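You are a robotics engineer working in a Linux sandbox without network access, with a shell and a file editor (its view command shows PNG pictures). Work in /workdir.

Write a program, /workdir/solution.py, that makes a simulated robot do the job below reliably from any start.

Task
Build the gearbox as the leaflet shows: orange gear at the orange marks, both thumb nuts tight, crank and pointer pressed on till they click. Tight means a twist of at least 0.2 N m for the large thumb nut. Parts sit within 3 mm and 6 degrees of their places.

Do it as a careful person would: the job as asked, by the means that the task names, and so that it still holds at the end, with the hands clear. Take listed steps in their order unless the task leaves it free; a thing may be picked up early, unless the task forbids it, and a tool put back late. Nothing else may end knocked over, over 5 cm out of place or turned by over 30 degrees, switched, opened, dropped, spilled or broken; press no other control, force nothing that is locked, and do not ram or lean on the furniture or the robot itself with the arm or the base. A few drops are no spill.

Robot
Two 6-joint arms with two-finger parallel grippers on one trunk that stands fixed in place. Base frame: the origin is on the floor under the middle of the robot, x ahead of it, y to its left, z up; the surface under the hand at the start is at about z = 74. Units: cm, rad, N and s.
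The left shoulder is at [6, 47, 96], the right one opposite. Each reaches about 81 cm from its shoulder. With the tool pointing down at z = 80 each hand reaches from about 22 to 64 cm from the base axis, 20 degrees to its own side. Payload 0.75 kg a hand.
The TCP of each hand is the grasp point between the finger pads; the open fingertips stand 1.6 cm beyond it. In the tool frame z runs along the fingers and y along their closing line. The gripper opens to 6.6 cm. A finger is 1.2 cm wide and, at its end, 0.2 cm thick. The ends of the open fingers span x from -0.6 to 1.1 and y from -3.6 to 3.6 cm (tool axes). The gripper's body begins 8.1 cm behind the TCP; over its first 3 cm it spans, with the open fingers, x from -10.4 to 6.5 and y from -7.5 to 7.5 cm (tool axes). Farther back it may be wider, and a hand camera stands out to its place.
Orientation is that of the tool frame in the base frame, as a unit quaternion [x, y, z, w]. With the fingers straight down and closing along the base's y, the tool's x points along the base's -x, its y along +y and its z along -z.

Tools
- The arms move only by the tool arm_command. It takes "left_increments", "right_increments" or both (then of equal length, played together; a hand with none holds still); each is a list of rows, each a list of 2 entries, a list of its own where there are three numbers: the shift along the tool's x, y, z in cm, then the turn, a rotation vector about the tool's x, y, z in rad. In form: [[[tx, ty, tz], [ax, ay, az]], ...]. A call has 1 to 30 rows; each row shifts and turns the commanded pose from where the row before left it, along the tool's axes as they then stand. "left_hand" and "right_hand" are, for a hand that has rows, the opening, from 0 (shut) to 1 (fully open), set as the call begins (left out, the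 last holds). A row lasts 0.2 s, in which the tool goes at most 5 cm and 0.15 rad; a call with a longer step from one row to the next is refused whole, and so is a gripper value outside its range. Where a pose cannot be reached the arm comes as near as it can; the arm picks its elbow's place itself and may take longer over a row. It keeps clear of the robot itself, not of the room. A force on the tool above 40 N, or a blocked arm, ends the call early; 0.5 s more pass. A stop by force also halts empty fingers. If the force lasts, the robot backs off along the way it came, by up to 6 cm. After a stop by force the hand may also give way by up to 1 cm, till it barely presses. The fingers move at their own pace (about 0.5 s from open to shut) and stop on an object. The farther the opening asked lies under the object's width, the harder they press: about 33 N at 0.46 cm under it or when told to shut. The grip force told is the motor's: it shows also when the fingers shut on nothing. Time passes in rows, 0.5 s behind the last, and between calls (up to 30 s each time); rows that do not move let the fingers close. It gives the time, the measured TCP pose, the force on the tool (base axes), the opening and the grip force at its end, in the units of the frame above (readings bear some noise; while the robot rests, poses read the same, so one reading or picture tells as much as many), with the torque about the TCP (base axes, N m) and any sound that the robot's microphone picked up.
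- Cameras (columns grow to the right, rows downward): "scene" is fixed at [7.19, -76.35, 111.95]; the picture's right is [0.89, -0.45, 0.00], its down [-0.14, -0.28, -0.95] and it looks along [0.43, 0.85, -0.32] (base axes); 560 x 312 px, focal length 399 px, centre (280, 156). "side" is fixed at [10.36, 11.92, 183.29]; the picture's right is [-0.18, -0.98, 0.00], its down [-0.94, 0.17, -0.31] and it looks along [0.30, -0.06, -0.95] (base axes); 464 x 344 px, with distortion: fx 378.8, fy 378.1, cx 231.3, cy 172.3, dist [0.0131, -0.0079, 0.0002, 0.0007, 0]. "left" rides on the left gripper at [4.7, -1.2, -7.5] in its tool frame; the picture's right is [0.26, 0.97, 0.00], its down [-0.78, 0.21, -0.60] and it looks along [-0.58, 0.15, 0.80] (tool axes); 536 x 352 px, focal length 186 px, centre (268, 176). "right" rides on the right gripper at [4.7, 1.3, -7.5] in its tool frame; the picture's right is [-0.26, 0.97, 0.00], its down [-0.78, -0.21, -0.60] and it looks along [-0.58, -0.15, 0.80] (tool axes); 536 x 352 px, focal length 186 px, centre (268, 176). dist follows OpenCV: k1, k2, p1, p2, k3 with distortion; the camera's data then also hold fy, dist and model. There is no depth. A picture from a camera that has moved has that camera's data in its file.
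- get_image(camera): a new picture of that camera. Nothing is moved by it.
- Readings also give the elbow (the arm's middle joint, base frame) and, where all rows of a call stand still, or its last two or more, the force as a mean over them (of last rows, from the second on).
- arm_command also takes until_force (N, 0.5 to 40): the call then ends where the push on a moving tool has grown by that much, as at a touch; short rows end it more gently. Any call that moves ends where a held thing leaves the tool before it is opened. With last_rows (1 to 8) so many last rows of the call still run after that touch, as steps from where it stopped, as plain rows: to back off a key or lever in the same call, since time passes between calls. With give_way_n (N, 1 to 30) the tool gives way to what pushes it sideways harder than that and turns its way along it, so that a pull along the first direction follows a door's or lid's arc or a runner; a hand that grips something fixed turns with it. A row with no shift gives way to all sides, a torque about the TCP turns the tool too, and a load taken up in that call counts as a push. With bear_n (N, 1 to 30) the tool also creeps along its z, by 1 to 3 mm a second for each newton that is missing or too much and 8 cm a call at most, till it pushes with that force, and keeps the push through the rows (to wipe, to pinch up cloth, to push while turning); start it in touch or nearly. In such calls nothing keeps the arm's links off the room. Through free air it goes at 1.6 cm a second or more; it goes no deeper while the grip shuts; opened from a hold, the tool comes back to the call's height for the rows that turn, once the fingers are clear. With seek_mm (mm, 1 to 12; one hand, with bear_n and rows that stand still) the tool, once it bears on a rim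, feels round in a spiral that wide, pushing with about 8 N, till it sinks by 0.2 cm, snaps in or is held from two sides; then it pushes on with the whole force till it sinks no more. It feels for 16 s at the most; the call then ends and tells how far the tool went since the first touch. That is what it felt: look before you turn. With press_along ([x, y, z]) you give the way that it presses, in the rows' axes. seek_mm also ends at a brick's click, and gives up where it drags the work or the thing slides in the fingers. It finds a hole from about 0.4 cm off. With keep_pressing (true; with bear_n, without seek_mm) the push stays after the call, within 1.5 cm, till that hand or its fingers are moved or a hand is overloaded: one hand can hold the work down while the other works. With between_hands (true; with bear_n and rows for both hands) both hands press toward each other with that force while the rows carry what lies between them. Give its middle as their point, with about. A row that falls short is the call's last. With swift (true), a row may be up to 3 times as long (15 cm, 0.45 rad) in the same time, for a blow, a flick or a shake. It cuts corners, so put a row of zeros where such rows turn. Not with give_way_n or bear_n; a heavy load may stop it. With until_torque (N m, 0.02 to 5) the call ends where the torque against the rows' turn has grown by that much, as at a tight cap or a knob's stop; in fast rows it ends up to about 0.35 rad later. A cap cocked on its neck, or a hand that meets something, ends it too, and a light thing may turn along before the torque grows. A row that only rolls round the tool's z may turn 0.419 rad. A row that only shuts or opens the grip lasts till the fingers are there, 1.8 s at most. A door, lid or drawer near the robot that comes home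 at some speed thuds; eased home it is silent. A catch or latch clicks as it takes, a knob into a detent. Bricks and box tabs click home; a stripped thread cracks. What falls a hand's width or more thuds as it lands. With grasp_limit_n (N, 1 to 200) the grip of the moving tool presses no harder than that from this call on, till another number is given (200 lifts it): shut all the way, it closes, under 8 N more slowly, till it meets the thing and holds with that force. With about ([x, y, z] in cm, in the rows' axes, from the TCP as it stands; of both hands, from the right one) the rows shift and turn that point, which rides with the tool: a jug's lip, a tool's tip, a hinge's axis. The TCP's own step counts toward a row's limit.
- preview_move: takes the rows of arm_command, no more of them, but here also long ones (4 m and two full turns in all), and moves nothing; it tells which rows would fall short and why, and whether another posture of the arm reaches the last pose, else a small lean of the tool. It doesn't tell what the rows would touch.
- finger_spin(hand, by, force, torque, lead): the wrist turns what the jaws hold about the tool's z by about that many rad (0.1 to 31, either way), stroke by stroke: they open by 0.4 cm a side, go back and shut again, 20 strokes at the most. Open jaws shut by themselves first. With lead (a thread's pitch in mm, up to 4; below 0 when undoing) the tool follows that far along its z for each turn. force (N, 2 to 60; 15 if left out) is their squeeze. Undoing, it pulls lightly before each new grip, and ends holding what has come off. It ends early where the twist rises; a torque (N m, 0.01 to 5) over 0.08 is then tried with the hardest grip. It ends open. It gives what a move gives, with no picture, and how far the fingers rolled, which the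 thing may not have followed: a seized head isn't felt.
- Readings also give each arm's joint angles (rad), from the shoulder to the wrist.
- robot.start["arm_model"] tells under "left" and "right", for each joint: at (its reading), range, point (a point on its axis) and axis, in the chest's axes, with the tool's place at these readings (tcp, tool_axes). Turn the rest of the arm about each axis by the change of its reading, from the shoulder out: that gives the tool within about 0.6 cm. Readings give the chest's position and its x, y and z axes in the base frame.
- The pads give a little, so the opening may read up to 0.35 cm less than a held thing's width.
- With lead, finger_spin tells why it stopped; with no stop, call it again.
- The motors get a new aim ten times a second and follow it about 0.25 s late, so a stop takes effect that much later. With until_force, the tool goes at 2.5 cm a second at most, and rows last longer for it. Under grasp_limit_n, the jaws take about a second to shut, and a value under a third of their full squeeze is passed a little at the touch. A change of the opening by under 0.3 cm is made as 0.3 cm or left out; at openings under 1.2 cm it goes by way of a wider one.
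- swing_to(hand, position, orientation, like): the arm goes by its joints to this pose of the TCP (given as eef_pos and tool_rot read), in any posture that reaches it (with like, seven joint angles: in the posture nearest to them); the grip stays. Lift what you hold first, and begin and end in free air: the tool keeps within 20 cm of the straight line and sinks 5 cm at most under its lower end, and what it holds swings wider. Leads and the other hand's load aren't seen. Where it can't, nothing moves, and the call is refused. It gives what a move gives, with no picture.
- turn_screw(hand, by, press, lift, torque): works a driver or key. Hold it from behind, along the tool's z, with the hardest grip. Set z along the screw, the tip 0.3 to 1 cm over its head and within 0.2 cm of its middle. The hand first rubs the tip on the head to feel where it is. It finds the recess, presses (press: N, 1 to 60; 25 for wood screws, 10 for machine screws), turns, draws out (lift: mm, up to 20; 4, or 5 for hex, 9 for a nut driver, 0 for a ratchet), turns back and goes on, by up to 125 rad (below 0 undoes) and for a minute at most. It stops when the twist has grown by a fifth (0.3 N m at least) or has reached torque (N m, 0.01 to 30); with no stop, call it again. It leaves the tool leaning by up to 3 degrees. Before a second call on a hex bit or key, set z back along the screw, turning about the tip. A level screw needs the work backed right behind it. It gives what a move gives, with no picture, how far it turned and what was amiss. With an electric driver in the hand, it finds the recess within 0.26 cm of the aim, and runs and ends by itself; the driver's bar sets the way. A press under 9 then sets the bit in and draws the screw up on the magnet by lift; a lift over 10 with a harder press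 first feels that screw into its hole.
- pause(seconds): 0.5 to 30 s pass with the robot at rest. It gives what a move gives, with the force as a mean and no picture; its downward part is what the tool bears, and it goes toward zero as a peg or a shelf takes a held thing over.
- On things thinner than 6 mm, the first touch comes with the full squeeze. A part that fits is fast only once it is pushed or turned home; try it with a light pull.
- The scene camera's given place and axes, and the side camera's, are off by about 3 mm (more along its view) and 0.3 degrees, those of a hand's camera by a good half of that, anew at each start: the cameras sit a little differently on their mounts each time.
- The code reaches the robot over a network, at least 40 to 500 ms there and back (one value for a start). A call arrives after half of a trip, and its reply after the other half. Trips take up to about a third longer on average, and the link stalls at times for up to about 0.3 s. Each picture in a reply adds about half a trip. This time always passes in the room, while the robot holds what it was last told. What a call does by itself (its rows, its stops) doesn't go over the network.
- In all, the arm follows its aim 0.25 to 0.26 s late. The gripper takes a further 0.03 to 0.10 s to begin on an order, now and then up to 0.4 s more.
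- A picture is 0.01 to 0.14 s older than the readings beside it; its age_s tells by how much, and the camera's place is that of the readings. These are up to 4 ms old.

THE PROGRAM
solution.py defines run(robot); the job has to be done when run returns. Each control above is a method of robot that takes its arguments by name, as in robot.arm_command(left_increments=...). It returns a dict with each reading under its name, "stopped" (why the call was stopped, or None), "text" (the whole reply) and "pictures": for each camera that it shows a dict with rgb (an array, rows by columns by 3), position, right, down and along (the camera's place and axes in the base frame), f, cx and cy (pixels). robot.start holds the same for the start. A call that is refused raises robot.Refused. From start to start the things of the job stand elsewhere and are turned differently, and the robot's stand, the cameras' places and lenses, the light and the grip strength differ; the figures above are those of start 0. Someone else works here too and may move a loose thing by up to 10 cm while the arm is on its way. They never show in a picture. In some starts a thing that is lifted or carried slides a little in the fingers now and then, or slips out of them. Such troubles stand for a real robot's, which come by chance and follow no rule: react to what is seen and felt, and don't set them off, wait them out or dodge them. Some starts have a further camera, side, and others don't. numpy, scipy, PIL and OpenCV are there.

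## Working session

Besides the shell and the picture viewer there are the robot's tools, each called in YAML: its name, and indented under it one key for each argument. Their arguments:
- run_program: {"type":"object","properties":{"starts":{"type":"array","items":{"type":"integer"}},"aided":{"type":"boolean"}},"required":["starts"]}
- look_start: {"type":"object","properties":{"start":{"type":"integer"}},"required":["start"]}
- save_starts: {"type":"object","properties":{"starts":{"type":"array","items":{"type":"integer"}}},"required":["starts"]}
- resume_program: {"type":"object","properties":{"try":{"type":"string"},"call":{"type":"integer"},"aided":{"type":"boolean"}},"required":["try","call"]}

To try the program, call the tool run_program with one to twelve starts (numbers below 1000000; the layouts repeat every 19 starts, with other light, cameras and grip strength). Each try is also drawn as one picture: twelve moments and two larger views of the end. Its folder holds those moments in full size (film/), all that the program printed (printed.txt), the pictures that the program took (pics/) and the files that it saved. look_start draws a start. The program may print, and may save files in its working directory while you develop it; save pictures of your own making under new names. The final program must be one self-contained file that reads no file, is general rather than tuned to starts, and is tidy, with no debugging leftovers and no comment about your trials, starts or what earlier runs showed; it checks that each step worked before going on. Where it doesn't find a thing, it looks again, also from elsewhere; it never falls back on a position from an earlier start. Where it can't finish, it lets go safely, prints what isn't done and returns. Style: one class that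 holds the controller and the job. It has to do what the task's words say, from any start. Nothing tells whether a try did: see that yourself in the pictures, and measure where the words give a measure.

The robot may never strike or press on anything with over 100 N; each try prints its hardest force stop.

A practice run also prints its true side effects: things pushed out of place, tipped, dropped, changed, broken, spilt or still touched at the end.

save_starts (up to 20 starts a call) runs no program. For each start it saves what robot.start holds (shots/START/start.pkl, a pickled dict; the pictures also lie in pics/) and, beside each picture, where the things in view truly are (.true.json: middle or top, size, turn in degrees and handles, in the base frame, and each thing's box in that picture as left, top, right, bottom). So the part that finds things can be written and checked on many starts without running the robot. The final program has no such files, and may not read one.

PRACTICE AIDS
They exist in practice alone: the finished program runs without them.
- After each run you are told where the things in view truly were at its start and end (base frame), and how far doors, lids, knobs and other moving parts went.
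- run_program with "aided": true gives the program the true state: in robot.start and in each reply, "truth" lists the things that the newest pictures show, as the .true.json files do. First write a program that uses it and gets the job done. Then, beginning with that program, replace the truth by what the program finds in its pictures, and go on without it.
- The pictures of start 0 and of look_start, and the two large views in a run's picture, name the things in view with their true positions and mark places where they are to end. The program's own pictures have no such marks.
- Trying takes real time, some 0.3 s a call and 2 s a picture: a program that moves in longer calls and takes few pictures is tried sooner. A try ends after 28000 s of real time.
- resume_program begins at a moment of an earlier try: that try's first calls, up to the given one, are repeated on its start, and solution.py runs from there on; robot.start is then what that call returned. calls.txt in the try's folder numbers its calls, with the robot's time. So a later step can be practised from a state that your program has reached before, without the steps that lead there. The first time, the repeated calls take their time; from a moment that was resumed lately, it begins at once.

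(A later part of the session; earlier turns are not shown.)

```bash
cd /workdir; cat src/h_job.py
```

```text
    # ------------------------------------------------------------ the job

    def offset(self, part, seat):
        """How far a part is from a seat on the base: sideways, in height and in tilt."""
        pose = inverse(self.pose_of(self.base) @ seat) @ self.pose_of(part)
        return np.linalg.norm(pose[:2, 3]), pose[2, 3], tilt_of(pose)

    def enter(self, put, mouth, depth, tries=3, aside=lambda: np.zeros(3), **options):
        """Brings the held part from above into the mouth of a hole or onto a pin, at a height over its seat."""
        for _ in range(tries):
            self.hover(put, mouth + .35, aside=aside)
            entered = self.lower(put, mouth - depth, aside=aside(), **options)
            self.may_have_moved(.5)
            self.check_hold(put.hand)
            if entered and self.height(put) < mouth - depth / 2:
                return True
            self.rise(put.hand, mouth + .4 - self.height(put), 2.)
        return False

    def twist_home(self, put):
        """Twists a bearing down its pocket, as long as it sinks."""
        aim, idle = self.carrying_pose(put, 0), 0
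        self.move(put.hand, shifted(aim, .38 * UP), 1.5)
        for _ in range(7):
            before = self.height(put)
            self.work(put, aim, .24, .1 * (before > .42) * (1 + idle))
            idle = idle + 1 if before - self.height(put) < .025 else 0
            if self.height(put) < .04 or idle > (self.height(put) > .15):
                break
        self.may_have_moved(.5)
        self.check_hold(put.hand)
        return self.height(put) < .22

    def fit_lower_bearing(self, put):
        self.carry(put, 2.2)
        for _ in range(3):
            self.hover(put, .85)
            if self.twist_home(put):
                break
            self.rise(put.hand, .8, 2.)
        self.let_go(put, [.05, .05, .08, .04, .04, 0])
        self.rise(put.hand, 1.5)

    def fit_gear(self, put):
        gear, across = put.part, self.pose_of(self.base)[:3, 1]
        aside = 2.2 * across * np.sign(across @ (put.hand.shoulder - self.seat_of(put)[:3, 3]))
        self.carry(put, 3., aside)
        self.hover(put, 2.1, .25, 2, lambda: aside)
        for _ in range(2):
            if self.enter(put, 1.47, .45, wiggle=.09) and self.lower(put, .05, twist=.2, tries=5):
                break
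        self.may_have_moved(.5)
        self.check_hold(put.hand)
        if self.height(put) > .9:
            raise Setback(f'the {gear.name} did not go into its bearing')
        self.let_go(put, [.04, .04, .1, .03, .03, .1], np.array([put.seat[0, 3], 0, DECK]))
        self.rise(put.hand, 2.5)

    def fit_sleeve(self, put):
        mouth = STUD_TOP - DECK
        self.carry(put, mouth + 2)
        if not self.enter(put, mouth, .7, wiggle=.09):
            raise Setback('the sleeve did not go over its stud')
        self.lower(put, .6, 1.8, wiggle=.1)
        self.lower(put, .1, wiggle=.1)
        self.may_have_moved(2.)
        self.let_go(put, np.zeros(6))
        self.assume(put.part, put.seat, [.03, .03, .1, .003, .003, 0], self.base)
        self.rise(put.hand, 4.)

    def fit_bridge(self, put):
        mouth = STUD_TOP - put.seat[2, 3]
        self.carry(put, mouth + 2.)
        if not self.enter(put, mouth, .7, wiggle=.09, twist=.015):
            raise Setback('the bridge did not go over the studs')
        self.lower(put, .05, .5, wiggle=.1, twist=.015)
        self.may_have_moved()
        for gear in self.gears:
            self.loosen(gear, [.02, .02, .02, .015, .015, .05], np.array([gear.seat[0, 3], 0, DECK]))
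        self.check_hold(put.hand)
        self.let_go(put, [.05, .05, .15, .02, .02, .005])
        self.rise(put.hand, 4.)

    def fit_upper_bearing(self, put):
        gear = self.enter_on_shaft(put)
        force = 4.
        if self.height(put) > 1.2:
            force = max(4., self.press(put, .9, 22.) - 3)
            self.may_have_moved(.5)
            self.check_hold(put.hand)
        self.press(put, .1, 22., .1, force)
        self.may_have_moved(.5)
        self.loosen(gear, [.02, .02, .02, .02, .02, .05], np.array([gear.seat[0, 3], 0, DECK]))
        self.check_hold(put.hand)
        self.let_go(put, [.05, .05, .08, .04, .04, 0])
        self.rise(put.hand, 1.2)

    def enter_on_shaft(self, put):
        """Sets the held part on the tip of the shaft under its seat, and returns that shaft's gear."""
        gear = min(self.gears, key=lambda gear: abs(gear.seat[0, 3] - put.seat[0, 3]))
        tip = lambda: apply(self.pose_of(gear), [0, 0, gear.shape.points[:, 2].max()]) - self.seat_of(put)[:3, 3]
        self.carry(put, tip()[2] + 1.8)
        if not self.enter(put, tip()[2], .3, aside=lambda: tip() * [1, 1, 0], wiggle=.09):
            raise Setback(f'the {put.part.name} did not go over the shaft of the {gear.name}')
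        return gear

    def seat_bearing(self, bearing, seat):
        """Presses a bearing down with both fingertips, on one side of its bore and then the other, until it sits level."""
        for attempt in range(4):
            _, height, tilt = self.offset(bearing, seat)
            if height < .1 + .03 * attempt and tilt < .06 + .01 * attempt:
                return
            plan = self.plan_press(bearing, .8)
            across = np.cross(plan.like[:, 1], UP)
            top = lambda side: apply(self.pose_of(bearing), [0, 0, .8]) + .5 * side * across
            first = 1 if self.pose_of(bearing)[:3, 2] @ across < 0 else -1
            self.reach_over(plan, top(first), 1.4)
            for side in (first, -first):
                self.tamp(plan, lambda: top(side), (12., 22.) if seat[2, 3] > DECK else (6. + 4 * attempt,), .1 + .04 * attempt)
                self.loosen(bearing, [.03, .03, .1, .04, .04, 0])
            self.move(plan.hand, shifted(self.pose_of(plan.hand), .8 * UP), opening=3.6)
            self.look(plan.hand)

    def fit_nut(self, put):
        mouth = STUD_TOP - put.seat[2, 3]
        self.carry(put, mouth + 1.8)
        if not self.enter(put, mouth, .6, wiggle=.08):
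            raise Setback('the thumb nut did not go over its stud')
        self.let_go(put, np.zeros(6))
        self.assume(put.part, shifted(put.seat, .8 * UP), [.08, .08, .25, .004, .004, 0], self.base)
        self.rise(put.hand, 2.5)

    def tighten(self, nut, seat):
        """Turns a nut down stroke by stroke until it resists, then on in short steps with the hardest grip."""
        plan = self.plan_strokes(nut, seat)
        hand, opening, resists = plan.hand, plan.grip.width + 1.1, False

        def at(angle, height=.1):
            middle = np.r_[nut.pose[:2, 3], seat[2, 3] + height]
            return self.pose_of(self.base) @ frame(middle, about_z(-plan.first - angle)) @ plan.grip.frame

        def arc(start, end, step):
            angles = np.linspace(start, end, int(abs(end - start) / step) + 2)[1:]
            return joints_for(hand.shoulder, np.array([at(angle, .15 - THREAD * angle) for angle in angles]), STRETCH + .6)[0]

        for stroke in range(int(45 / plan.sweep)):
            if not stroke or not hand.synced:
                self.travel(hand, at(0, 2.5), opening)
                self.look(hand)
            self.steer(hand, lambda: at(0, .15), FINGERTIP, [.15, .15, .2], 3)
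            self.set_jaws(hand, 0)
            twists = [0.]
            if resists:
                for angle in np.arange(0, min(.75, plan.sweep), .08):
                    self.follow(hand, arc(angle, angle + .08, .04), push=-3 * UP)
                    twists.append(hand.twist)
                    if hand.twist > .55:
                        break
            elif hand.opening > plan.grip.width - .5:
                angle = plan.sweep
                resists = not self.follow(hand, arc(0, angle, .13), push=-1.5 * UP, until_torque=.15)
            self.set_jaws(hand, opening)
            nut.pose = shifted(nut.pose, -UP * min(THREAD * plan.sweep, max(0, self.offset(nut, seat)[1])))
            self.loosen(nut, [.02, .02, .08, 0, 0, 0])
            self.may_have_moved(.5)
            self.look(hand)
            if len(twists) > 1:
                if sorted(twists)[-2] > .27 or twists[-1] > .55:
                    self.rise(hand, 3.)
                    return
                resists = False
            if hand.synced:
                self.follow(hand, arc(angle, 0, .14))
        raise Setback('the thumb nut did not get tight')

    def fit_cap(self, put):
        self.enter_on_shaft(put)
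        self.press(put, -.4, 18. if tilt_of(self.pose_of(put.hand) @ frame(rot=DOWN)) < .6 else 8.)
        self.may_have_moved(.5)
        self.check_hold(put.hand)
        self.let_go(put, [.05, .05, .08, .03, .03, .1])
        self.rise(put.hand, 2.5)

    def click_home(self, cap, seat):
        """Presses the crank or the pointer down with the shut fingers until it clicks."""
        for attempt in range(3):
            if self.clicked:
                return
            plan = self.plan_press(cap, 1.6)
            top = lambda: apply(self.pose_of(cap), [0, 0, 1.6])
            self.reach_over(plan, top(), 0)
            self.tamp(plan, top, np.arange(10., 27 + 4 * attempt, 4), .05 * attempt)
            self.loosen(cap, [.03, .03, .3, .03, .03, .1])
            self.move(plan.hand, shifted(self.pose_of(plan.hand), 2 * UP))
            self.set_jaws(plan.hand, 3.6)
            self.look(plan.hand)
        if not self.clicked:
            raise Unfinished(f'the {cap.name} did not click')

    def pick_up(self, parts, seat):
        """Takes one of the parts so that it can be put on a seat, with stops on the table where that needs another grip."""
        for _ in range(8):
            self.find_lost()
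            for shift in (0, 1, -1):
                if all(part.pose is None or part.seat is not None for part in parts):
                    self.survey(shift)
            loose = [part for part in parts if part.pose is not None and part.seat is None]
            if not loose:
                raise Unfinished(f'no {parts[0].name} was found')
            targets = lambda: np.array([self.pose_of(self.base) @ spun(seat, angle) for angle in self.spins(parts[0])])
            loose.sort(key=lambda part: np.linalg.norm((self.pose_of(part) - targets()[0])[:3, 3]))
            plans = ((part, self.plan(part, shifted_all(targets(), .2))) for part in loose)
            part, plan = next((pair for pair in plans if pair[1]), (loose[0], None))
            if plan is None:
                self.tumble(part)
                continue
            self.take(part, plan)
            put = self.aim_at(plan.hand, shifted_all(targets(), .2), self.base) if plan.final else None
            if put:
                put.seat = shifted(put.seat, -.2 * UP)
                return put
            self.set_down(plan.hand, None if plan.final else plan.targets)
            self.expect(plan.hand, part)
        raise Setback(f'no good grip was found on the {parts[0].name}')

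    def spins(self, part):
        return (0, np.pi) if part is self.bridge else np.arange(24) * np.pi / 12

    def stayed_on_seat(self, put):
        """Looks whether a part that got out of the fingers over its seat has stayed there."""
        part, place = put.part, self.seat_of(put)[:3, 3]
        if part.pose is not None or part.last is None or np.linalg.norm((part.last - place)[:2]) > 3:
            return False
        self.assume(part, put.seat, np.zeros(6), self.base)
        spins = ROUND if part.shape.symmetry == 1 else [0]
        for number, heading in enumerate((.7, -.3)):
            view = self.view_of(put.hand, place, 19., heading * put.hand.side, .3)
            if number == 0:
                self.refit(view, part, [shifted(spun(put.seat, angle), height * UP) for angle in spins for height in np.arange(0, 3, .3)])
                self.loosen(part, [.1, .1, .2, .06, .06, .1])
                self.correct(view, [part], 7)
            if (part.support or 0) < .5:
                self.lose(part)
                return False
        part.last = None
        return True

    def free_hands(self):
        for hand in self.hands:
            if hand.held:
                self.set_down(hand)

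    def fit(self, step):
        """Puts one of the step's parts on its seat and checks that it sits there, in several attempts if need be."""
        put = None
        for _ in range(8):
            try:
                self.free_hands()
                if put is None or not self.stayed_on_seat(put):
                    put, self.clicked = None, False
                    put = self.pick_up(step.parts, step.seat)
                    step.insert(put)
                    self.look(put.hand)
                if step.finish and self.offset(put.part, step.seat)[0] < .6:
                    step.finish(put.part, step.seat)
                aside, height, tilt = self.offset(put.part, step.seat)
                if aside < .4 and height < (.45 if put.part.shape.teeth else .3) and tilt < .1:
                    put.part.seat = step.seat
                    return
                print(f'The {put.part.name} does not sit right; trying again.')
            except Setback as setback:
                print(f'Setback: {setback}; trying again.')
        raise Unfinished(f'the {step.parts[0].name} could not be fitted')

    def steps(self):
        """The steps in the leaflet's order."""
        def step(parts, along, height, insert, finish=None):
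            return Record(parts=parts, seat=frame([along, 0, height]), insert=insert, finish=finish)
        return ([step(self.bearings, x, 1.65, self.fit_lower_bearing, self.seat_bearing) for x in POCKETS]
                + [step([gear], x, 1., self.fit_gear) for x, gear in zip(POCKETS, self.gears)]
                + [step(self.sleeves, x, DECK, self.fit_sleeve) for x in STUDS]
                + [step([self.bridge], 0, 7.13, self.fit_bridge)]
                + [step(self.bearings, x, 7.63, self.fit_upper_bearing, self.seat_bearing) for x in POCKETS]
                + [step(self.nuts, x, 8.13, self.fit_nut, self.tighten) for x in STUDS]
                + [step([cap], x, 9.15, self.fit_cap, self.click_home) for cap, x in ((self.pointer, 6.), (self.crank, -6.))])

    def withdraw(self):
        """Lets go of what the hands still hold, on the table if that can be done, and takes them clear."""
        for hand in self.hands:
            try:
                if hand.held:
                    self.set_down(hand)
            except (Setback, Unfinished):
                hand.held = None
                self.set_jaws(hand, WIDEST)
        for hand in self.hands:
            self.park(hand)

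    def build(self):
        left = self.steps()
        try:
            self.get_ready()
            while left:
                self.fit(left[0])
                left.pop(0)
            print('The gearbox is built.')
        except (Unfinished, self.robot.Refused) as trouble:
            print(f'Stopped: {trouble}. Still to be fitted: {", ".join(step.parts[0].name for step in left)}.')
        self.withdraw()


def run(robot):
    GearboxBuilder(robot).build()
```

```bash
cd /workdir; cat src/g_hand.py
```

```text
    # ------------------------------------------------------------ handling

    def dropped(self, hand):
        part, hand.held = hand.held, None
        self.lose(part)
        raise Setback(f'the {part.name} slipped out of the fingers')

    def may_slide(self, hand, amount=1.):
        """Allows for the held part having slid and swivelled between the fingertips."""
        self.loosen(hand.held, amount * np.array([.06, .02, .06, .008, .035, .015]), FINGERTIP - .5 * UP)

    def may_have_moved(self, amount=1.):
        """Allows for the base having been pushed along the table."""
        self.loosen(self.base, amount * np.array([.1, .1, 0, 0, 0, .01]))

    def refit(self, view, part, poses):
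        """Starts the fit of a part's outline anew, from the likeliest of some poses."""
        others = self.in_view(view)

        def score(pose):
            part.pose = pose
            return outline_match(view, self.visible_outline(view, part, others), inverse(view.camera) @ self.pose_of(part), 7)
        part.pose = max(poses, key=score)

    def check_hold(self, hand, amount=1.):
        """Looks at the held part, and finds it anew if it has slid or swivelled far between the fingertips."""
        part = hand.held
        if hand.opening < .4:
            self.dropped(hand)
        self.may_slide(hand, amount)
        view = self.look(hand)
        if part.support is not None and part.support < .6:
            down = -self.pose_of(hand)[2, :3] * [1, 0, 1]
            self.refit(view, part, [shifted(turned(part.pose, [0, angle, 0], FINGERTIP - .5 * UP), slide * down)
                                    for slide in (0, .3, -.3) for angle in np.r_[0, np.arange(-.8, .81, .16 / part.shape.radius ** .5)]])
            self.may_slide(hand, 2.)
            self.correct(view, [part], 10)

    def steer(self, hand, goal, point, tolerance, tries=4, looks=True):
        """Moves until a point that rides on the tool is within a tolerance (x, y, z) of where goal() has it."""
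        for _ in range(tries):
            self.move(hand, goal(), 4., free=True)
            if looks:
                self.check_hold(hand, .3) if hand.held else self.look(hand)
            if np.linalg.norm((apply(goal(), point) - apply(self.pose_of(hand), point)) / tolerance) < 1:
                return True
        return False

    def grasp_pose(self, part, plan):
        like = plan.take[:3, :3] if part.shape.symmetry == 0 else None
        poses = [tool_for(pose, inverse(plan.grip.frame), like) for pose in self.alike(part, self.pose_of(part))[:2]]
        return max(poses[:max(1, part.shape.symmetry)], key=lambda pose: np.trace(pose[:3, :3].T @ plan.take[:3, :3]))

    def expect(self, hand, part):
        """Looks whether a part still lies where it was."""
        self.look(hand)
        if part.support is not None and part.support < .4:
            self.lose(part)
            raise Setback(f'the {part.name} is not where it was')

    def grasp(self, part, plan):
        hand, width = plan.hand, plan.grip.width
        above = lambda height: lambda: shifted(self.grasp_pose(part, plan), height * UP)
        self.travel(hand, above(5)(), min(WIDEST, width + (2. if part.shape.teeth else 1.1)))
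        self.loosen(part, [.2, .2, .05, .02, .02, .02])
        self.expect(hand, part)
        self.steer(hand, above(2 if part.shape.teeth else 1.3), FINGERTIP, [.25, .25, .5])
        self.steer(hand, above(0), FINGERTIP, [.13, .13, .09], looks=False)
        self.expect(hand, part)
        if np.linalg.norm((above(0)() - self.pose_of(hand))[:3, 3] / [.17, .17, .12]) > 1:
            self.steer(hand, above(0), FINGERTIP, [.13, .13, .09], looks=False)
        self.set_jaws(hand, 0)
        if not width - .6 < hand.opening < width + .3:
            self.set_jaws(hand, min(WIDEST, max(width, hand.opening) + 1.1))
            self.rise(hand, 3.)
            self.lose(part)
            raise Setback(f'the fingers missed the {part.name}')
        hand.held, part.seat = part, None
        self.attach(part, hand, [.04, .12, .04, .015, .02, .02])

    def take(self, part, plan):
        self.grasp(part, plan)
        self.rise(plan.hand, 2.5, 3.)
        self.check_hold(plan.hand)

    def aim_at(self, hand, targets, parent=None):
        """Chooses among the targets, which ride with a parent, and returns how the held part is to be put there."""
        target = self.plan_put(hand, targets)[1]
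        if target is None:
            return None
        return Record(hand=hand, part=hand.held, parent=parent, like=(target @ inverse(hand.held.pose))[:3, :3],
                      seat=target if parent is None else inverse(self.pose_of(parent)) @ target)

    def seat_of(self, put):
        return put.seat if put.parent is None else self.pose_of(put.parent) @ put.seat

    def carrying_pose(self, put, height, aside=np.zeros(3)):
        target = shifted(self.seat_of(put), height * UP + aside)
        return tool_for(target, put.part.pose, put.like if put.part.shape.symmetry == 0 else None)

    def height(self, put):
        return (self.pose_of(put.part) - self.seat_of(put))[2, 3]

    def carry(self, put, height, aside=np.zeros(3)):
        for _ in range(2):
            self.travel(put.hand, self.carrying_pose(put, height, aside))
            self.may_have_moved()
            self.check_hold(put.hand)
            if put.parent is None or self.base.support is None or self.base.support > .4:
                return
            self.may_have_moved(40.)
            self.find_base(put.hand)
        raise Setback('the base is not where it was')

    def hover(self, put, height, tolerance=.08, tries=4, aside=lambda: np.zeros(3)):
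        goal = lambda: self.carrying_pose(put, height, aside())
        return self.steer(put.hand, goal, put.part.pose[:3, 3], [tolerance, tolerance, .2], tries)

    def work(self, put, aim, twist, wiggle, force=2., turns=2):
        """Twists the hand and what it holds to and fro and leads them round a small circle, under a push."""
        hand, count = put.hand, 8 * turns
        start = shifted(aim, UP * ((self.pose_of(hand) - aim)[2, 3] - .04))
        middle, poses = apply(start, hand.held.pose[:3, 3] if hand.held else FINGERTIP), []
        for row in range(1, count + 2):
            phase, size = min(row, count) * np.pi / 4, wiggle * min(1, row / 4, max(0, count - row) / 3)
            poses.append(shifted(turned(start, twist * math.sin(phase) * UP, middle), size * np.array([math.cos(phase), math.sin(phase), 0])))
        path = joints_for(hand.shoulder, np.array(poses), STRETCH + .6)[0]
        hand.push = -force * UP
        self.follow(hand, path, push=hand.push)

    def lower(self, put, height, stride=.3, twist=0., wiggle=0., tries=3, aside=np.zeros(3)):
        """Lowers the held part to a height over its seat, working it loose where it sticks. False if it stays stuck."""
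        aim, level, stalls = self.carrying_pose(put, 0, aside), self.height(put), []
        while True:
            level = max(height, level - stride)
            self.move(put.hand, shifted(aim, level * UP), max(1.5, 2 * stride))
            lag = self.height(put) - level
            if lag > .2 or lag > .1 and put.hand.force[2] > 4:
                if len(stalls) == tries or len(stalls) > 1 and stalls[-2] < min(.45, self.height(put) + .08):
                    return False
                stalls.append(self.height(put))
                self.work(put, aim, twist, wiggle * len(stalls))
                level = self.height(put)
            elif level == height:
                return True

    def press(self, put, height, most, wiggle=0., force=4.):
        """Pushes the held part straight down to a height over its seat or to a click, as hard as it takes up to the most."""
        hand, rot, stuck, drift = put.hand, self.pose_of(put.hand)[:3, :3], 0, np.zeros(3)
        for _ in range(24):
            before = self.height(put)
            level = max(height - .08, before - .3)
            aim = frame(self.seat_of(put)[:3, 3] + level * UP + drift - rot @ put.part.pose[:3, 3], rot)
            self.move(hand, aim, 2., push=-force * UP)
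            if wiggle and before - self.height(put) < .1:
                self.work(put, aim, 0, wiggle, force, 1)
            drift = np.clip(drift + (self.seat_of(put) - self.pose_of(put.part))[:3, 3] * [.5, .5, 0], -.25, .25)
            stalled = before - self.height(put) < .05
            stuck = stuck + 1 if stalled and force >= most else 0
            if self.height(put) < height or stuck > 1 or self.clicked:
                break
            force = np.clip(force + (3.5 if stalled else np.clip((self.height(put) - level) / self.give(hand), -8, 3.5)), 3, most)
        return force

    def touching(self, plan, place, height=0.):
        """The tool pose with the lowest corners of the fingertips at a height over a place."""
        corner = FINGERTIP + [np.clip(-3.5 * plan.like[2, 0], -TIP_HALF, TIP_HALF), 0, 0]
        return frame(place + height * UP - plan.like @ corner, plan.like)

    def reach_over(self, plan, place, opening):
        """Brings the fingertips over a place."""
        goal, now = self.touching(plan, place, 1.), self.pose_of(plan.hand)
        if plan.hand.synced and np.linalg.norm(goal[:3, 3] - now[:3, 3]) < 3 and np.abs(goal - now)[:3, :3].max() < .3:
            self.move(plan.hand, goal, opening=opening)
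        else:
            self.travel(plan.hand, goal, opening)
        self.look(plan.hand)

    def tamp(self, plan, place, forces, wiggle=0.):
        """Presses with the fingertips on a place, with one force after the other until something clicks."""
        hand = plan.hand
        self.steer(hand, lambda: self.touching(plan, place(), .35), FINGERTIP, [.15, .15, .3], 2)
        aim = self.touching(plan, place())
        self.move(hand, aim, 2., push=-2 * UP)
        for force in forces:
            if self.clicked or not self.lean(hand, -force * UP):
                break
            self.work(plan, aim, 0, wiggle, force, 1)
        self.lean(hand, NO_PUSH)
        self.rise(hand, .5)
        self.may_have_moved(.5)

    def let_go(self, put, sigmas, about=None):
        hand = put.hand
        if hand.push.any():
            self.lean(hand, NO_PUSH, 2)
        hand.held = None
        self.attach(put.part, put.parent, np.zeros(6))
        self.loosen(put.part, sigmas, about)
        self.set_jaws(hand, min(WIDEST, hand.opening + 1.))

    def set_down(self, hand, targets=None):
        """Sets the held part down on the bare table, at one of the targets if that can be done."""
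        put = None if targets is None else self.aim_at(hand, shifted_all(targets, .1))
        if put is None:
            put = self.aim_at(hand, shifted_all(np.vstack(self.stopovers(hand.held)), .1))
        if put is None:
            raise Unfinished(f'there is no place to set the {hand.held.name} down')
        self.carry(put, 2.)
        self.hover(put, .6, .3, 2)
        self.lower(put, -.5, .25, tries=0)
        self.let_go(put, [.1, .1, .1, .04, .04, .04])
        self.rise(hand, 4.)

    def tumble(self, part):
        """Turns a part that cannot be fitted as it lies toward upright, and lets it topple on the bare table."""
        plan = self.plan_tumble(part)
        if plan is None:
            raise Unfinished(f'the {part.name} cannot be taken as it lies')
        self.take(part, plan)
        rots = [leaning(heading, .88 if plan.grip.tilt <= 0 else -.7) @ part.pose[:3, :3] for heading in ROUND[::3]]
        places = self.free_places(part, rots)
        self.set_down(plan.hand, [pose for pose in places if 25 < np.linalg.norm(pose[:2, 3] - plan.hand.shoulder[:2]) < 46] or places)
        self.lose(part)
```

```bash
cd /workdir; cat src/c_core.py src/d_motion.py
```

```text
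# ---------------------------------------------------------------- the controller

JOINT_OFFSET = np.array([.015, .012, .014, .04, .022, .05])
JOINT_WANDER = np.array([.002, .002, .003, .006, .005, .006])
NO_PUSH = np.zeros(3)
REGRIP = 2.5
AREA = np.array([[17, -62], [90, 82]])
GRID = np.mgrid[AREA[0, 0]:AREA[1, 0], AREA[0, 1]:AREA[1, 1], TABLE:TABLE + 1].reshape(3, -1).T


def tool_for(target, held, like=None):
    """The tool pose that brings a part held so to the target; with like, the part may spin to keep the tool so."""
    if like is None:
        return target @ inverse(held)
    rot = aligning(like @ held[:3, 2], target[:3, 2]) @ like
    return frame(target[:3, 3] - rot @ held[:3, 3], rot)


def cheapest_way(cost):
    """The cost and the (grip, place) pairs of the cheapest way from place 0 to place 1, in up to four grips."""
    reached, steps, best = np.r_[0, np.full(cost.shape[1] - 1, np.inf)], [], (np.inf, [])
    for count in range(4):
        taken = reached + cost
        put = taken.min(1)[:, None] + cost + REGRIP * (count > 0)
        steps.append((taken.argmin(1), put.argmin(0)))
        reached = put.min(0)
        if reached[1] < best[0]:
            way, place = [], 1
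            for source, by in reversed(steps):
                way = [(by[place], source[by[place]]), (by[place], place)] + way
                place = source[by[place]]
            best = reached[1], way
        reached[:2] = np.inf
    return best


def apart(found, distance):
    """Those of the findings that don't lie near an earlier one."""
    return [one for k, one in enumerate(found) if all(np.linalg.norm((one.centre - other.centre)[:2]) > distance for other in found[:k])]


class Setback(Exception):
    """Something went wrong that another attempt may put right."""


class Unfinished(Exception):
    """A step could not be done."""


class GearboxBuilder:
    """Builds the gearbox with two soft arms.

    One Kalman filter holds the poses of all parts, the errors of the joints and the mounts of the hand cameras.
    Every picture corrects it by the parts' outlines, and every move is aimed with it.
    """

    def __init__(self, robot):
        self.robot = robot
        self.cov = np.zeros((0, 0))
        self.things = []
        self.hands = [self.new_hand(name) for name in ('left', 'right')]
        self.base = self.new_part('base', base_shape())
        bearing, sleeve, nut = bearing_shape(), sleeve_shape(), nut_shape()
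        self.gears = [self.new_part(f'{colour} gear', gear_shape(colour, *more)) for colour, *more in (
            ('orange', 10, 1.68, 9.3, False), ('blue', 22, 1.74, 7.7, True),
            ('yellow', 22, 2.74, 7.7, True), ('green', 22, 3.74, 9.3, False))]
        self.pointer = self.new_part('pointer', pointer_shape())
        self.crank = self.new_part('crank', crank_shape())
        self.sleeves = [self.new_part('sleeve', sleeve) for _ in STUDS]
        self.bridge = self.new_part('bridge', bridge_shape())
        self.nuts = [self.new_part('thumb nut', nut) for _ in STUDS]
        self.bearings = [self.new_part('bearing', bearing) for _ in range(8)]
        self.parts = [thing for thing in self.things if thing.shape]
        self.leaflet = None
        self.wood, self.paper = np.zeros((2, len(GRID)))
        self.reply = robot.start
        self.clicked = False

    # ------------------------------------------------------------ what is known

    def new_thing(self, name, sigmas, **more):
        at = slice(len(self.cov), len(self.cov) + len(sigmas))
        self.cov = block_diag(self.cov, np.diag(np.square(sigmas)))
        self.things.append(Record(**{'name': name, 'at': at, 'parent': None, 'pose': None, 'shape': None, **more}))
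        return self.things[-1]

    def new_part(self, name, kind):
        return self.new_thing(name, np.zeros(6), shape=kind, seat=None, support=None, last=None)

    def new_hand(self, name):
        start = self.robot.start
        shoulder = np.add(start['arm_model'][name]['point'][1], np.round(start['chest position'], 1))
        hand = self.new_thing(name, np.r_[JOINT_OFFSET, JOINT_WANDER], shoulder=shoulder, side=np.sign(shoulder[1]),
                              error=np.zeros(12), held=None, joints=None, gain=np.ones(3), bias=np.zeros(6), push=NO_PUSH, synced=False, parked=False)
        self.read(hand, start)
        hand.command = links(shoulder, hand.joints)[0]
        picture = start['pictures'][name]
        axes = Rotation.from_matrix(np.array([picture[key] for key in ('right', 'down', 'along')]).T).as_matrix()
        hand.camera = self.new_thing('camera', [.15, .15, .2, .004, .004, .004], parent=hand,
                                     pose=inverse(hand.command) @ frame(picture['position'], axes))
        return hand

    def read(self, hand, reply):
        pose = frame(reply[f'{hand.name}_eef_pos'], Rotation.from_quat(reply[f'{hand.name}_tool_rot']).as_matrix())
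        self.set_joints(hand, joints_for(hand.shoulder, pose)[0])
        hand.opening = reply[f'{hand.name}_opening']
        hand.force = np.array(reply.get(f'{hand.name}_mean force', reply[f'{hand.name}_wrist_force']))
        hand.twist = reply[f'{hand.name}_torque'][2]

    def set_joints(self, hand, joints):
        """The joints' passing errors fade as the arm moves on."""
        if hand.joints is not None:
            kept = math.exp(-np.linalg.norm(joints - hand.joints))
            at = slice(hand.at.start + 6, hand.at.stop)
            hand.error[6:] *= kept
            self.cov[at] *= kept
            self.cov[:, at] *= kept
            self.cov[at, at] += np.diag(JOINT_WANDER ** 2 * (1 - kept ** 2))
        hand.joints = joints

    def pose_of(self, thing):
        if hasattr(thing, 'joints'):
            return links(thing.shoulder, thing.joints + thing.error[:6] + thing.error[6:])[0]
        return thing.pose if thing.parent is None else self.pose_of(thing.parent) @ thing.pose

    def jacobian(self, thing):
        """The twist of a thing about the origin for a change of each number in the filter."""
        if thing is None:
            return np.zeros((6, len(self.cov)))
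        out = self.jacobian(thing.parent)
        if hasattr(thing, 'joints'):
            _, points, axes = links(thing.shoulder, thing.joints + thing.error[:6] + thing.error[6:])
            out[:, thing.at] = np.tile(np.c_[np.cross(points, axes), axes].T, 2)
        elif thing.at is not None:
            axes = np.eye(3) if thing.parent is None else self.pose_of(thing.parent)[:3, :3]
            out[:, thing.at] = lever(self.pose_of(thing)[:3, 3], axes)
        return out

    def change(self, step):
        for thing in self.things:
            part = step[thing.at]
            if hasattr(thing, 'joints'):
                thing.error += part
            elif thing.pose is not None and part.any():
                thing.pose = frame(thing.pose[:3, 3] + part[:3], turn(part[3:]) @ thing.pose[:3, :3])

    def loosen(self, thing, sigmas, about=None):
        """Allows for a thing having shifted, and turned about a point, by about so much, in its parent's frame."""
        spread = lever(np.zeros(3) if about is None else about - thing.pose[:3, 3], np.eye(3)) * sigmas
        self.cov[thing.at, thing.at] += spread @ spread.T

    def assume(self, thing, pose, sigmas, parent=None):
        """Forgets what was known of a thing and takes it to be at a pose in its parent's frame."""
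        thing.pose, thing.parent = pose, parent
        self.cov[thing.at] = self.cov[:, thing.at] = 0
        self.loosen(thing, sigmas)

    def attach(self, thing, parent, sigmas):
        """From now on the thing rides with this parent."""
        pose = self.pose_of(thing)
        carrier = np.eye(4) if parent is None else self.pose_of(parent)
        rows = np.linalg.solve(lever(pose[:3, 3], carrier[:3, :3]), self.jacobian(thing) - self.jacobian(parent))
        self.cov[thing.at] = rows @ self.cov
        self.cov[:, thing.at] = self.cov @ rows.T
        thing.pose, thing.parent = inverse(carrier) @ pose, parent
        self.loosen(thing, sigmas)

    def pin(self, thing, other, pose, sigmas, axes):
        """Takes as measured that a thing stands to another as it would at this pose; the sigmas are in the given axes."""
        now = self.pose_of(thing)
        rows = np.linalg.solve(lever(now[:3, 3], axes), self.jacobian(thing) - self.jacobian(other))
        miss = np.r_[(pose - now)[:3, 3] @ axes, turn_vector(pose[:3, :3] @ now[:3, :3].T) @ axes]
        gain = self.cov @ rows.T @ np.linalg.inv(rows @ self.cov @ rows.T + np.diag(np.square(sigmas)))
        self.change(gain @ miss)
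        self.cov -= gain @ rows @ self.cov

    # ------------------------------------------------------------ seeing

    def photograph(self, hand):
        picture = self.robot.get_image(camera=hand.name)['pictures'][hand.name]
        rgb = picture['rgb'][:int(picture['cy'] + .4 * picture['f'])]
        gain = wood_gain(rgb)
        if gain is not None:
            hand.gain = gain
        view = Record(hand=hand, joints=hand.joints, camera=self.pose_of(hand.camera), rgb=(rgb * hand.gain).astype(np.float32),
                      f=picture['f'], centre=np.array([picture['cx'], picture['cy']]) - .5)
        view.maps = colour_maps(view.rgb)
        view.masks = colour_masks(view)
        covered = np.zeros(rgb.shape[:2], np.uint8)
        for part in finger(-1, hand.opening) + finger(1, hand.opening):
            fill(covered, hull(view, apply(inverse(hand.camera.pose), part.points))[1])
        view.free = 255 - cv2.dilate(covered, np.ones((7, 7), np.uint8))
        return view

    def in_view(self, view, farthest=45.):
        to_camera = inverse(view.camera)
        found = []
        for part in self.parts:
            if part.pose is not None:
                centre = apply(to_camera @ self.pose_of(part), part.shape.centre)
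                if -part.shape.radius < centre[2] and np.linalg.norm(centre) < farthest + part.shape.radius:
                    pixels = project(view, apply(to_camera @ self.pose_of(part), part.shape.points))
                    if (pixels.max(0) > 0).all() and (pixels.min(0) < view.free.shape[::-1]).all():
                        found.append(part)
        return found

    def visible_outline(self, view, thing, others):
        camera, pose = self.pose_of(view.hand.camera), self.pose_of(thing)
        samples = outline(view, thing.shape.edges, inverse(camera) @ pose)
        points, eye = apply(pose, samples.points), camera[:3, 3]
        rays = (points - eye) / np.linalg.norm(points - eye, axis=1)[:, None]
        keep = np.ones(len(points), bool)
        for other in others:
            to_other = inverse(self.pose_of(other))
            toward = apply(inverse(to_other), other.shape.centre) - eye
            near = toward @ toward - (rays @ toward) ** 2 < (other.shape.radius + .3) ** 2
            solids = [part for part in other.shape.bulk if other is not thing or part.colour is None]
            if near.any() and (other is not thing or thing is self.base):
                keep[near] &= ~hidden(solids, apply(to_other, eye), apply(to_other, points[near]), .12)
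        return select(samples, keep)

    def match_teeth(self, view, gear):
        """Spins a gear's model so that its teeth lie where the picture has them."""
        teeth = gear.shape.teeth
        angles = np.arange(8 * teeth.count) * np.pi / (4 * teeth.count)
        points = np.c_[ring(teeth.radius, count=len(angles)), np.full(len(angles), teeth.level)]
        pixels = project(view, apply(inverse(self.pose_of(view.hand.camera)) @ self.pose_of(gear), points))[None]
        free = (pick(view.free, pixels)[0] > 200) & (pixels[0] > 0).all(1)
        level = pick(view.maps[gear.shape.colour], pixels)[0]
        level = (level - sum(np.roll(level, k) for k in range(-4, 4)) / 8) * free
        wave = level @ np.exp(1j * teeth.count * angles)
        if abs(wave) > 2:
            gear.pose = spun(gear.pose, np.angle(wave) / teeth.count)
            axis = gear.pose[:3, 2]
            self.cov[gear.at, gear.at][3:, 3:] += np.outer(axis, axis) * (.5 / teeth.count) ** 2

    def edge_rows(self, view, thing, samples, share, farthest=24):
        """How far the picture's edges lie from a thing's outline, and how a twist of the thing moves that."""
        camera = self.pose_of(view.hand.camera)
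        points = apply(self.pose_of(thing), samples.points)
        seen = apply(inverse(camera), points)
        slope = np.c_[samples.normals, -(samples.normals * seen[:, :2]).sum(1) / seen[:, 2]]
        slope = view.f / seen[:, 2:] * slope @ camera[:3, :3].T
        rows = np.c_[slope, np.cross(points, slope)]
        relative = self.jacobian(thing) - self.jacobian(view.hand.camera)
        spread = np.sqrt(np.maximum(((rows @ (relative @ self.cov @ relative.T)) * rows).sum(1), 0))
        reach = int(max(3, share * min(2.5 * np.percentile(spread, 80), farthest)))
        found, clear = find_edges(view, project(view, seen), samples.normals, samples.colours, reach)
        return Record(rows=rows, relative=relative, found=found, clear=clear > .14, sigmas=samples.sigmas, reach=reach)

    def correct(self, view, things, farthest=24):
        """Fits the things' outlines to the picture; each thing's support tells how much of its outline was found."""
        others, total, samples, gain = self.in_view(view), np.zeros(len(self.cov)), {}, None
        for thing in things:
            thing.support = None
        for stage, share in enumerate((1, .5, .25, .1, 0)):
            fits = []
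            for thing in things:
                if stage in (0, 2):
                    if thing.shape.teeth:
                        self.match_teeth(view, thing)
                    samples[id(thing)] = self.visible_outline(view, thing, others)
                if len(samples[id(thing)].points) >= 14:
                    fit = self.edge_rows(view, thing, samples[id(thing)], share, farthest)
                    if stage >= 3:
                        thing.support = np.mean(fit.clear & (np.abs(fit.found) < 1.2 + .3 * fit.sigmas))
                    if stage < 3 or thing.support > .4:
                        fits.append(fit)
            step, gain = self.solve(fits, total)
            self.change(step)
            total += step
        if gain is not None:
            self.cov -= gain @ self.cov
            self.cov = (self.cov + self.cov.T) / 2
        view.camera = self.pose_of(view.hand.camera)

    def solve(self, fits, total):
        """One robust step of the filter, given how far it has gone from its prior, and the filter's gain."""
        if not fits:
            return -total, None
        relative = np.vstack([fit.relative for fit in fits])
        spread = self.cov @ relative.T
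        step = np.zeros(len(total))
        for _ in range(3):
            weights, pulls = [], []
            for fit in fits:
                scale = fit.sigmas * max(.6, fit.reach / 4)
                miss = (fit.found - fit.rows @ (fit.relative @ step)) / scale
                weight = fit.clear / scale ** 2 / (1 + miss ** 2) / max(1, len(scale) / 30)
                swell = fit.rows.T @ weight / (weight.sum() + 1 / .25 ** 2)
                weights.append(fit.rows.T @ (fit.rows * weight[:, None]) - np.outer(swell, fit.rows.T @ weight))
                pulls.append(fit.rows.T @ (weight * fit.found) - swell * (weight @ fit.found))
            weight = block_diag(*weights)
            blend = spread @ np.linalg.inv(np.eye(len(weight)) + weight @ relative @ spread)
            step = blend @ (np.concatenate(pulls) + weight @ relative @ total) - total
        return step, blend @ weight @ relative

    def fit_mount(self, view):
        """Finds from the fingertips in the picture how the camera sits on the hand."""
        hand = view.hand
        tips = Record(parent=hand, pose=np.eye(4), at=None)
        total, free = np.zeros(len(self.cov)), view.free
        view.free = np.full_like(free, 255)
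        for share in (1.3, .7, .4, .2, 0):
            samples = outline(view, [finger(side, hand.opening)[0] for side in (-1, 1)], inverse(hand.camera.pose))
            step, gain = self.solve([self.edge_rows(view, tips, select(samples, samples.points[:, 2] > -.8), share)], total)
            self.change(step)
            total += step
        self.cov -= gain @ self.cov
        view.free = free

    def look(self, hand):
        view = self.photograph(hand)
        self.cov[hand.at, hand.at][6:, 6:] += np.diag(np.square(.25 * JOINT_WANDER))
        self.correct(view, self.in_view(view, 32.))
        return view

    # ------------------------------------------------------------ moving

    def call(self, tool, **arguments):
        self.reply = getattr(self.robot, tool)(**arguments)
        for hand in self.hands:
            self.read(hand, self.reply)
        self.clicked |= any(sound in str(self.reply.get('heard')) for sound in ('click', 'snap'))
        return self.reply

    def sync(self, hand):
        """Sets the commanded pose outright, in free air, so that it is known again."""
        try:
            reply = self.call('swing_to', hand=hand.name, position=hand.command[:3, 3].tolist(),
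                              orientation=Rotation.from_matrix(hand.command[:3, :3]).as_quat().tolist(),
                              like=list(self.reply[f'{hand.name}_joint angles']))
            hand.synced = not reply['stopped']
        except self.robot.Refused:
            hand.synced = False

    def send(self, hand, poses, opening=None, **options):
        """Plays the poses as the hand's commands, in rows rounded as the robot takes them. True if all were played."""
        rows = []
        for pose in poses:
            step = inverse(hand.command) @ pose
            count = int(max(np.linalg.norm(step[:3, 3]) / 4.8, np.linalg.norm(turn_vector(step[:3, :3])) / .145)) + 1
            for left in range(count, 0, -1):
                step = inverse(hand.command) @ pose
                shift, vector = (step[:3, 3] / left).round(2), (turn_vector(step[:3, :3]) / left).round(4)
                rows.append([shift.tolist(), vector.tolist()])
                hand.command = hand.command @ frame(shift, turn(vector))
        if opening is not None:
            options[f'{hand.name}_hand'] = min(1., opening / WIDEST)
        hand.parked = False
        for first in range(0, len(rows), 30):
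            reply = self.call('arm_command', **{f'{hand.name}_increments': rows[first:first + 30]}, **options)
            if reply['stopped'] or 'out of reach' in reply['text']:
                hand.command = links(hand.shoulder, hand.joints - sag(hand.shoulder, hand.joints, NO_PUSH))[0]
                hand.synced = False
                if hand.held and 'left the tool' in (reply['stopped'] or ''):
                    self.dropped(hand)
                return False
        return True

    def follow(self, hand, path, opening=None, push=NO_PUSH, free=False, **options):
        """Leads the joints along true joint angles, each command ahead by its joint's sag and friction.

        The fingertips' push (N) changes to the new one on the way.
        From moves through free air, what the model of the joints misses is learnt.
        """
        path = np.array(path) - hand.error[:6] - hand.error[6:]
        mark, way = hand.joints - sag(hand.shoulder, hand.joints, hand.push), np.zeros(6)
        poses = [] if opening is None else [hand.command]
        for row, q in enumerate(path):
            bend = sag(hand.shoulder, q, hand.push + (push - hand.push) * (row + 1) / len(path))
            aim = q - bend
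            moved = np.abs(aim - mark) > 7e-4
            way[moved], mark[moved] = np.sign(aim - mark)[moved], aim[moved]
            poses.append(links(hand.shoulder, aim - hand.bias + way * (FRICTION + LOAD_FRICTION * np.abs(bend)))[0])
        done = self.send(hand, poses, opening, **options)
        if done and free and hand.synced and not hand.push.any():
            hand.bias += .06 * np.clip(hand.joints - path[-1], -.005, .005) * np.abs(way)
        hand.push = push * done
        return done

    def lean(self, hand, push, rows=4):
        """Changes the fingertips' push where they are."""
        return self.follow(hand, [hand.joints + hand.error[:6] + hand.error[6:]] * rows, push=push)

    def give(self, hand):
        """How far the fingertips yield to a push on something below them, in cm for each newton."""
        bent = [links(hand.shoulder, hand.joints + sag(hand.shoulder, hand.joints, push))[0] for push in (-UP, NO_PUSH)]
        return apply(bent[0], FINGERTIP)[2] - apply(bent[1], FINGERTIP)[2]

    def line(self, hand, start, goal, speed, about=np.zeros(3)):
        """Joint angles, one set a row, that take a point on the tool straight from one pose to another."""
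        vector = turn_vector(goal[:3, :3] @ start[:3, :3].T)
        first, last = apply(start, about), apply(goal, about)
        count = int(max(np.linalg.norm(last - first), 18 * np.linalg.norm(vector)) / (.2 * speed) * 1.3) + 2
        poses = []
        for share in np.sin(np.arange(1, count + 1) / count * np.pi / 2):
            rot = turn(vector * share) @ start[:3, :3]
            poses.append(frame(first + share * (last - first) - rot @ about, rot))
        return list(joints_for(hand.shoulder, np.array(poses), STRETCH + .6)[0])

    def move(self, hand, goal, speed=5., **options):
        return self.follow(hand, self.line(hand, self.pose_of(hand), goal, speed), **options)

    def rise(self, hand, height, speed=4.):
        return self.move(hand, shifted(self.pose_of(hand), height * UP), speed)

    def set_jaws(self, hand, opening, **options):
        self.send(hand, [hand.command], opening, **options)

    def clear_pose(self, hand, pose):
        """The pose, raised over all that stands on the table and drawn back from the leaflet."""
        points = np.vstack([FINGERTIP] + [part.points for part in HAND_BODY[:3]])
        if hand.held:
            points = np.vstack([points, apply(hand.held.pose, hand.held.shape.points)])
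        floor = TABLE + (12.8 if self.pointer.seat is None else 15.)
        pose = shifted(pose, UP * max(0, floor - apply(pose, points)[:, 2].min()))
        if self.leaflet is not None:
            along, up, out = apply(inverse(self.leaflet) @ pose, points).T
            beside = np.maximum(np.abs(along) - LEAFLET[0] / 2 - 2, 0) + np.maximum(up - LEAFLET[1] - 2, 0)
            pose = shifted(pose, self.leaflet[:3, 2] * max(0, (3 - 2 * beside - out).max()))
        return pose

    def travel(self, hand, goal, opening=None):
        """Goes up, across and down to the goal, with the other arm out of the way."""
        for other in self.hands:
            if other is not hand and not other.parked and abs(goal[1, 3]) < 40:
                self.park(other)
        start = self.pose_of(hand)
        top, end = self.clear_pose(hand, start), self.clear_pose(hand, goal)
        path = self.line(hand, start, shifted(start, UP * (top[2, 3] - start[2, 3])), 12.) if top[2, 3] > start[2, 3] + .1 else []
        if path and (not hand.synced or opening is not None and abs(opening - hand.opening) > .5):
            if not self.follow(hand, path):
                return False
            path = []
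        if not hand.synced:
            self.sync(hand)
        first, last = (joints_for(hand.shoulder, pose, STRETCH)[0] for pose in (top, end))
        count = int(np.max(np.abs(last - first) / [.06, .07, .09, .11, .11, .13]) * 1.2) + 2
        for share in np.arange(1, count + 1) / count:
            pose = links(hand.shoulder, first + (last - first) * (share - .4 * np.sin(2 * np.pi * share) / np.pi))[0]
            path.append(joints_for(hand.shoulder, self.clear_pose(hand, pose), STRETCH)[0])
        return self.follow(hand, path + self.line(hand, end, goal, 10.), opening, free=True)

    def park(self, hand):
        hand.parked = self.travel(hand, frame([hand.shoulder[0] + 24, hand.side * 44, TABLE + 24], leaning(-.15 * hand.side, 0)))

    def viewing(self, hand, target, distance, heading=0., tilt=0.):
        """A tool pose that has the target in the clear part of the picture, from a heading beside the arm's own."""
        x, y = (target - hand.shoulder)[:2]
        poses, leans = [], np.arange(-.45, .95, .05)
        for lean in leans:
            rot = leaning(math.atan2(y, x) + heading, lean)
            sight = rot @ hand.camera.pose[:3, :3] @ [0, -.4, .92]
            poses.append(frame(target - distance * sight - rot @ hand.camera.pose[:3, 3], rot))
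        q, reach = joints_for(hand.shoulder, np.array(poses))
        awkward = np.maximum(np.abs(reach - 44) - 13, 0) + 20 * np.maximum(q[:, 4] - 2, 0)
        return poses[np.argmin(awkward + np.abs(leans - tilt))]
```

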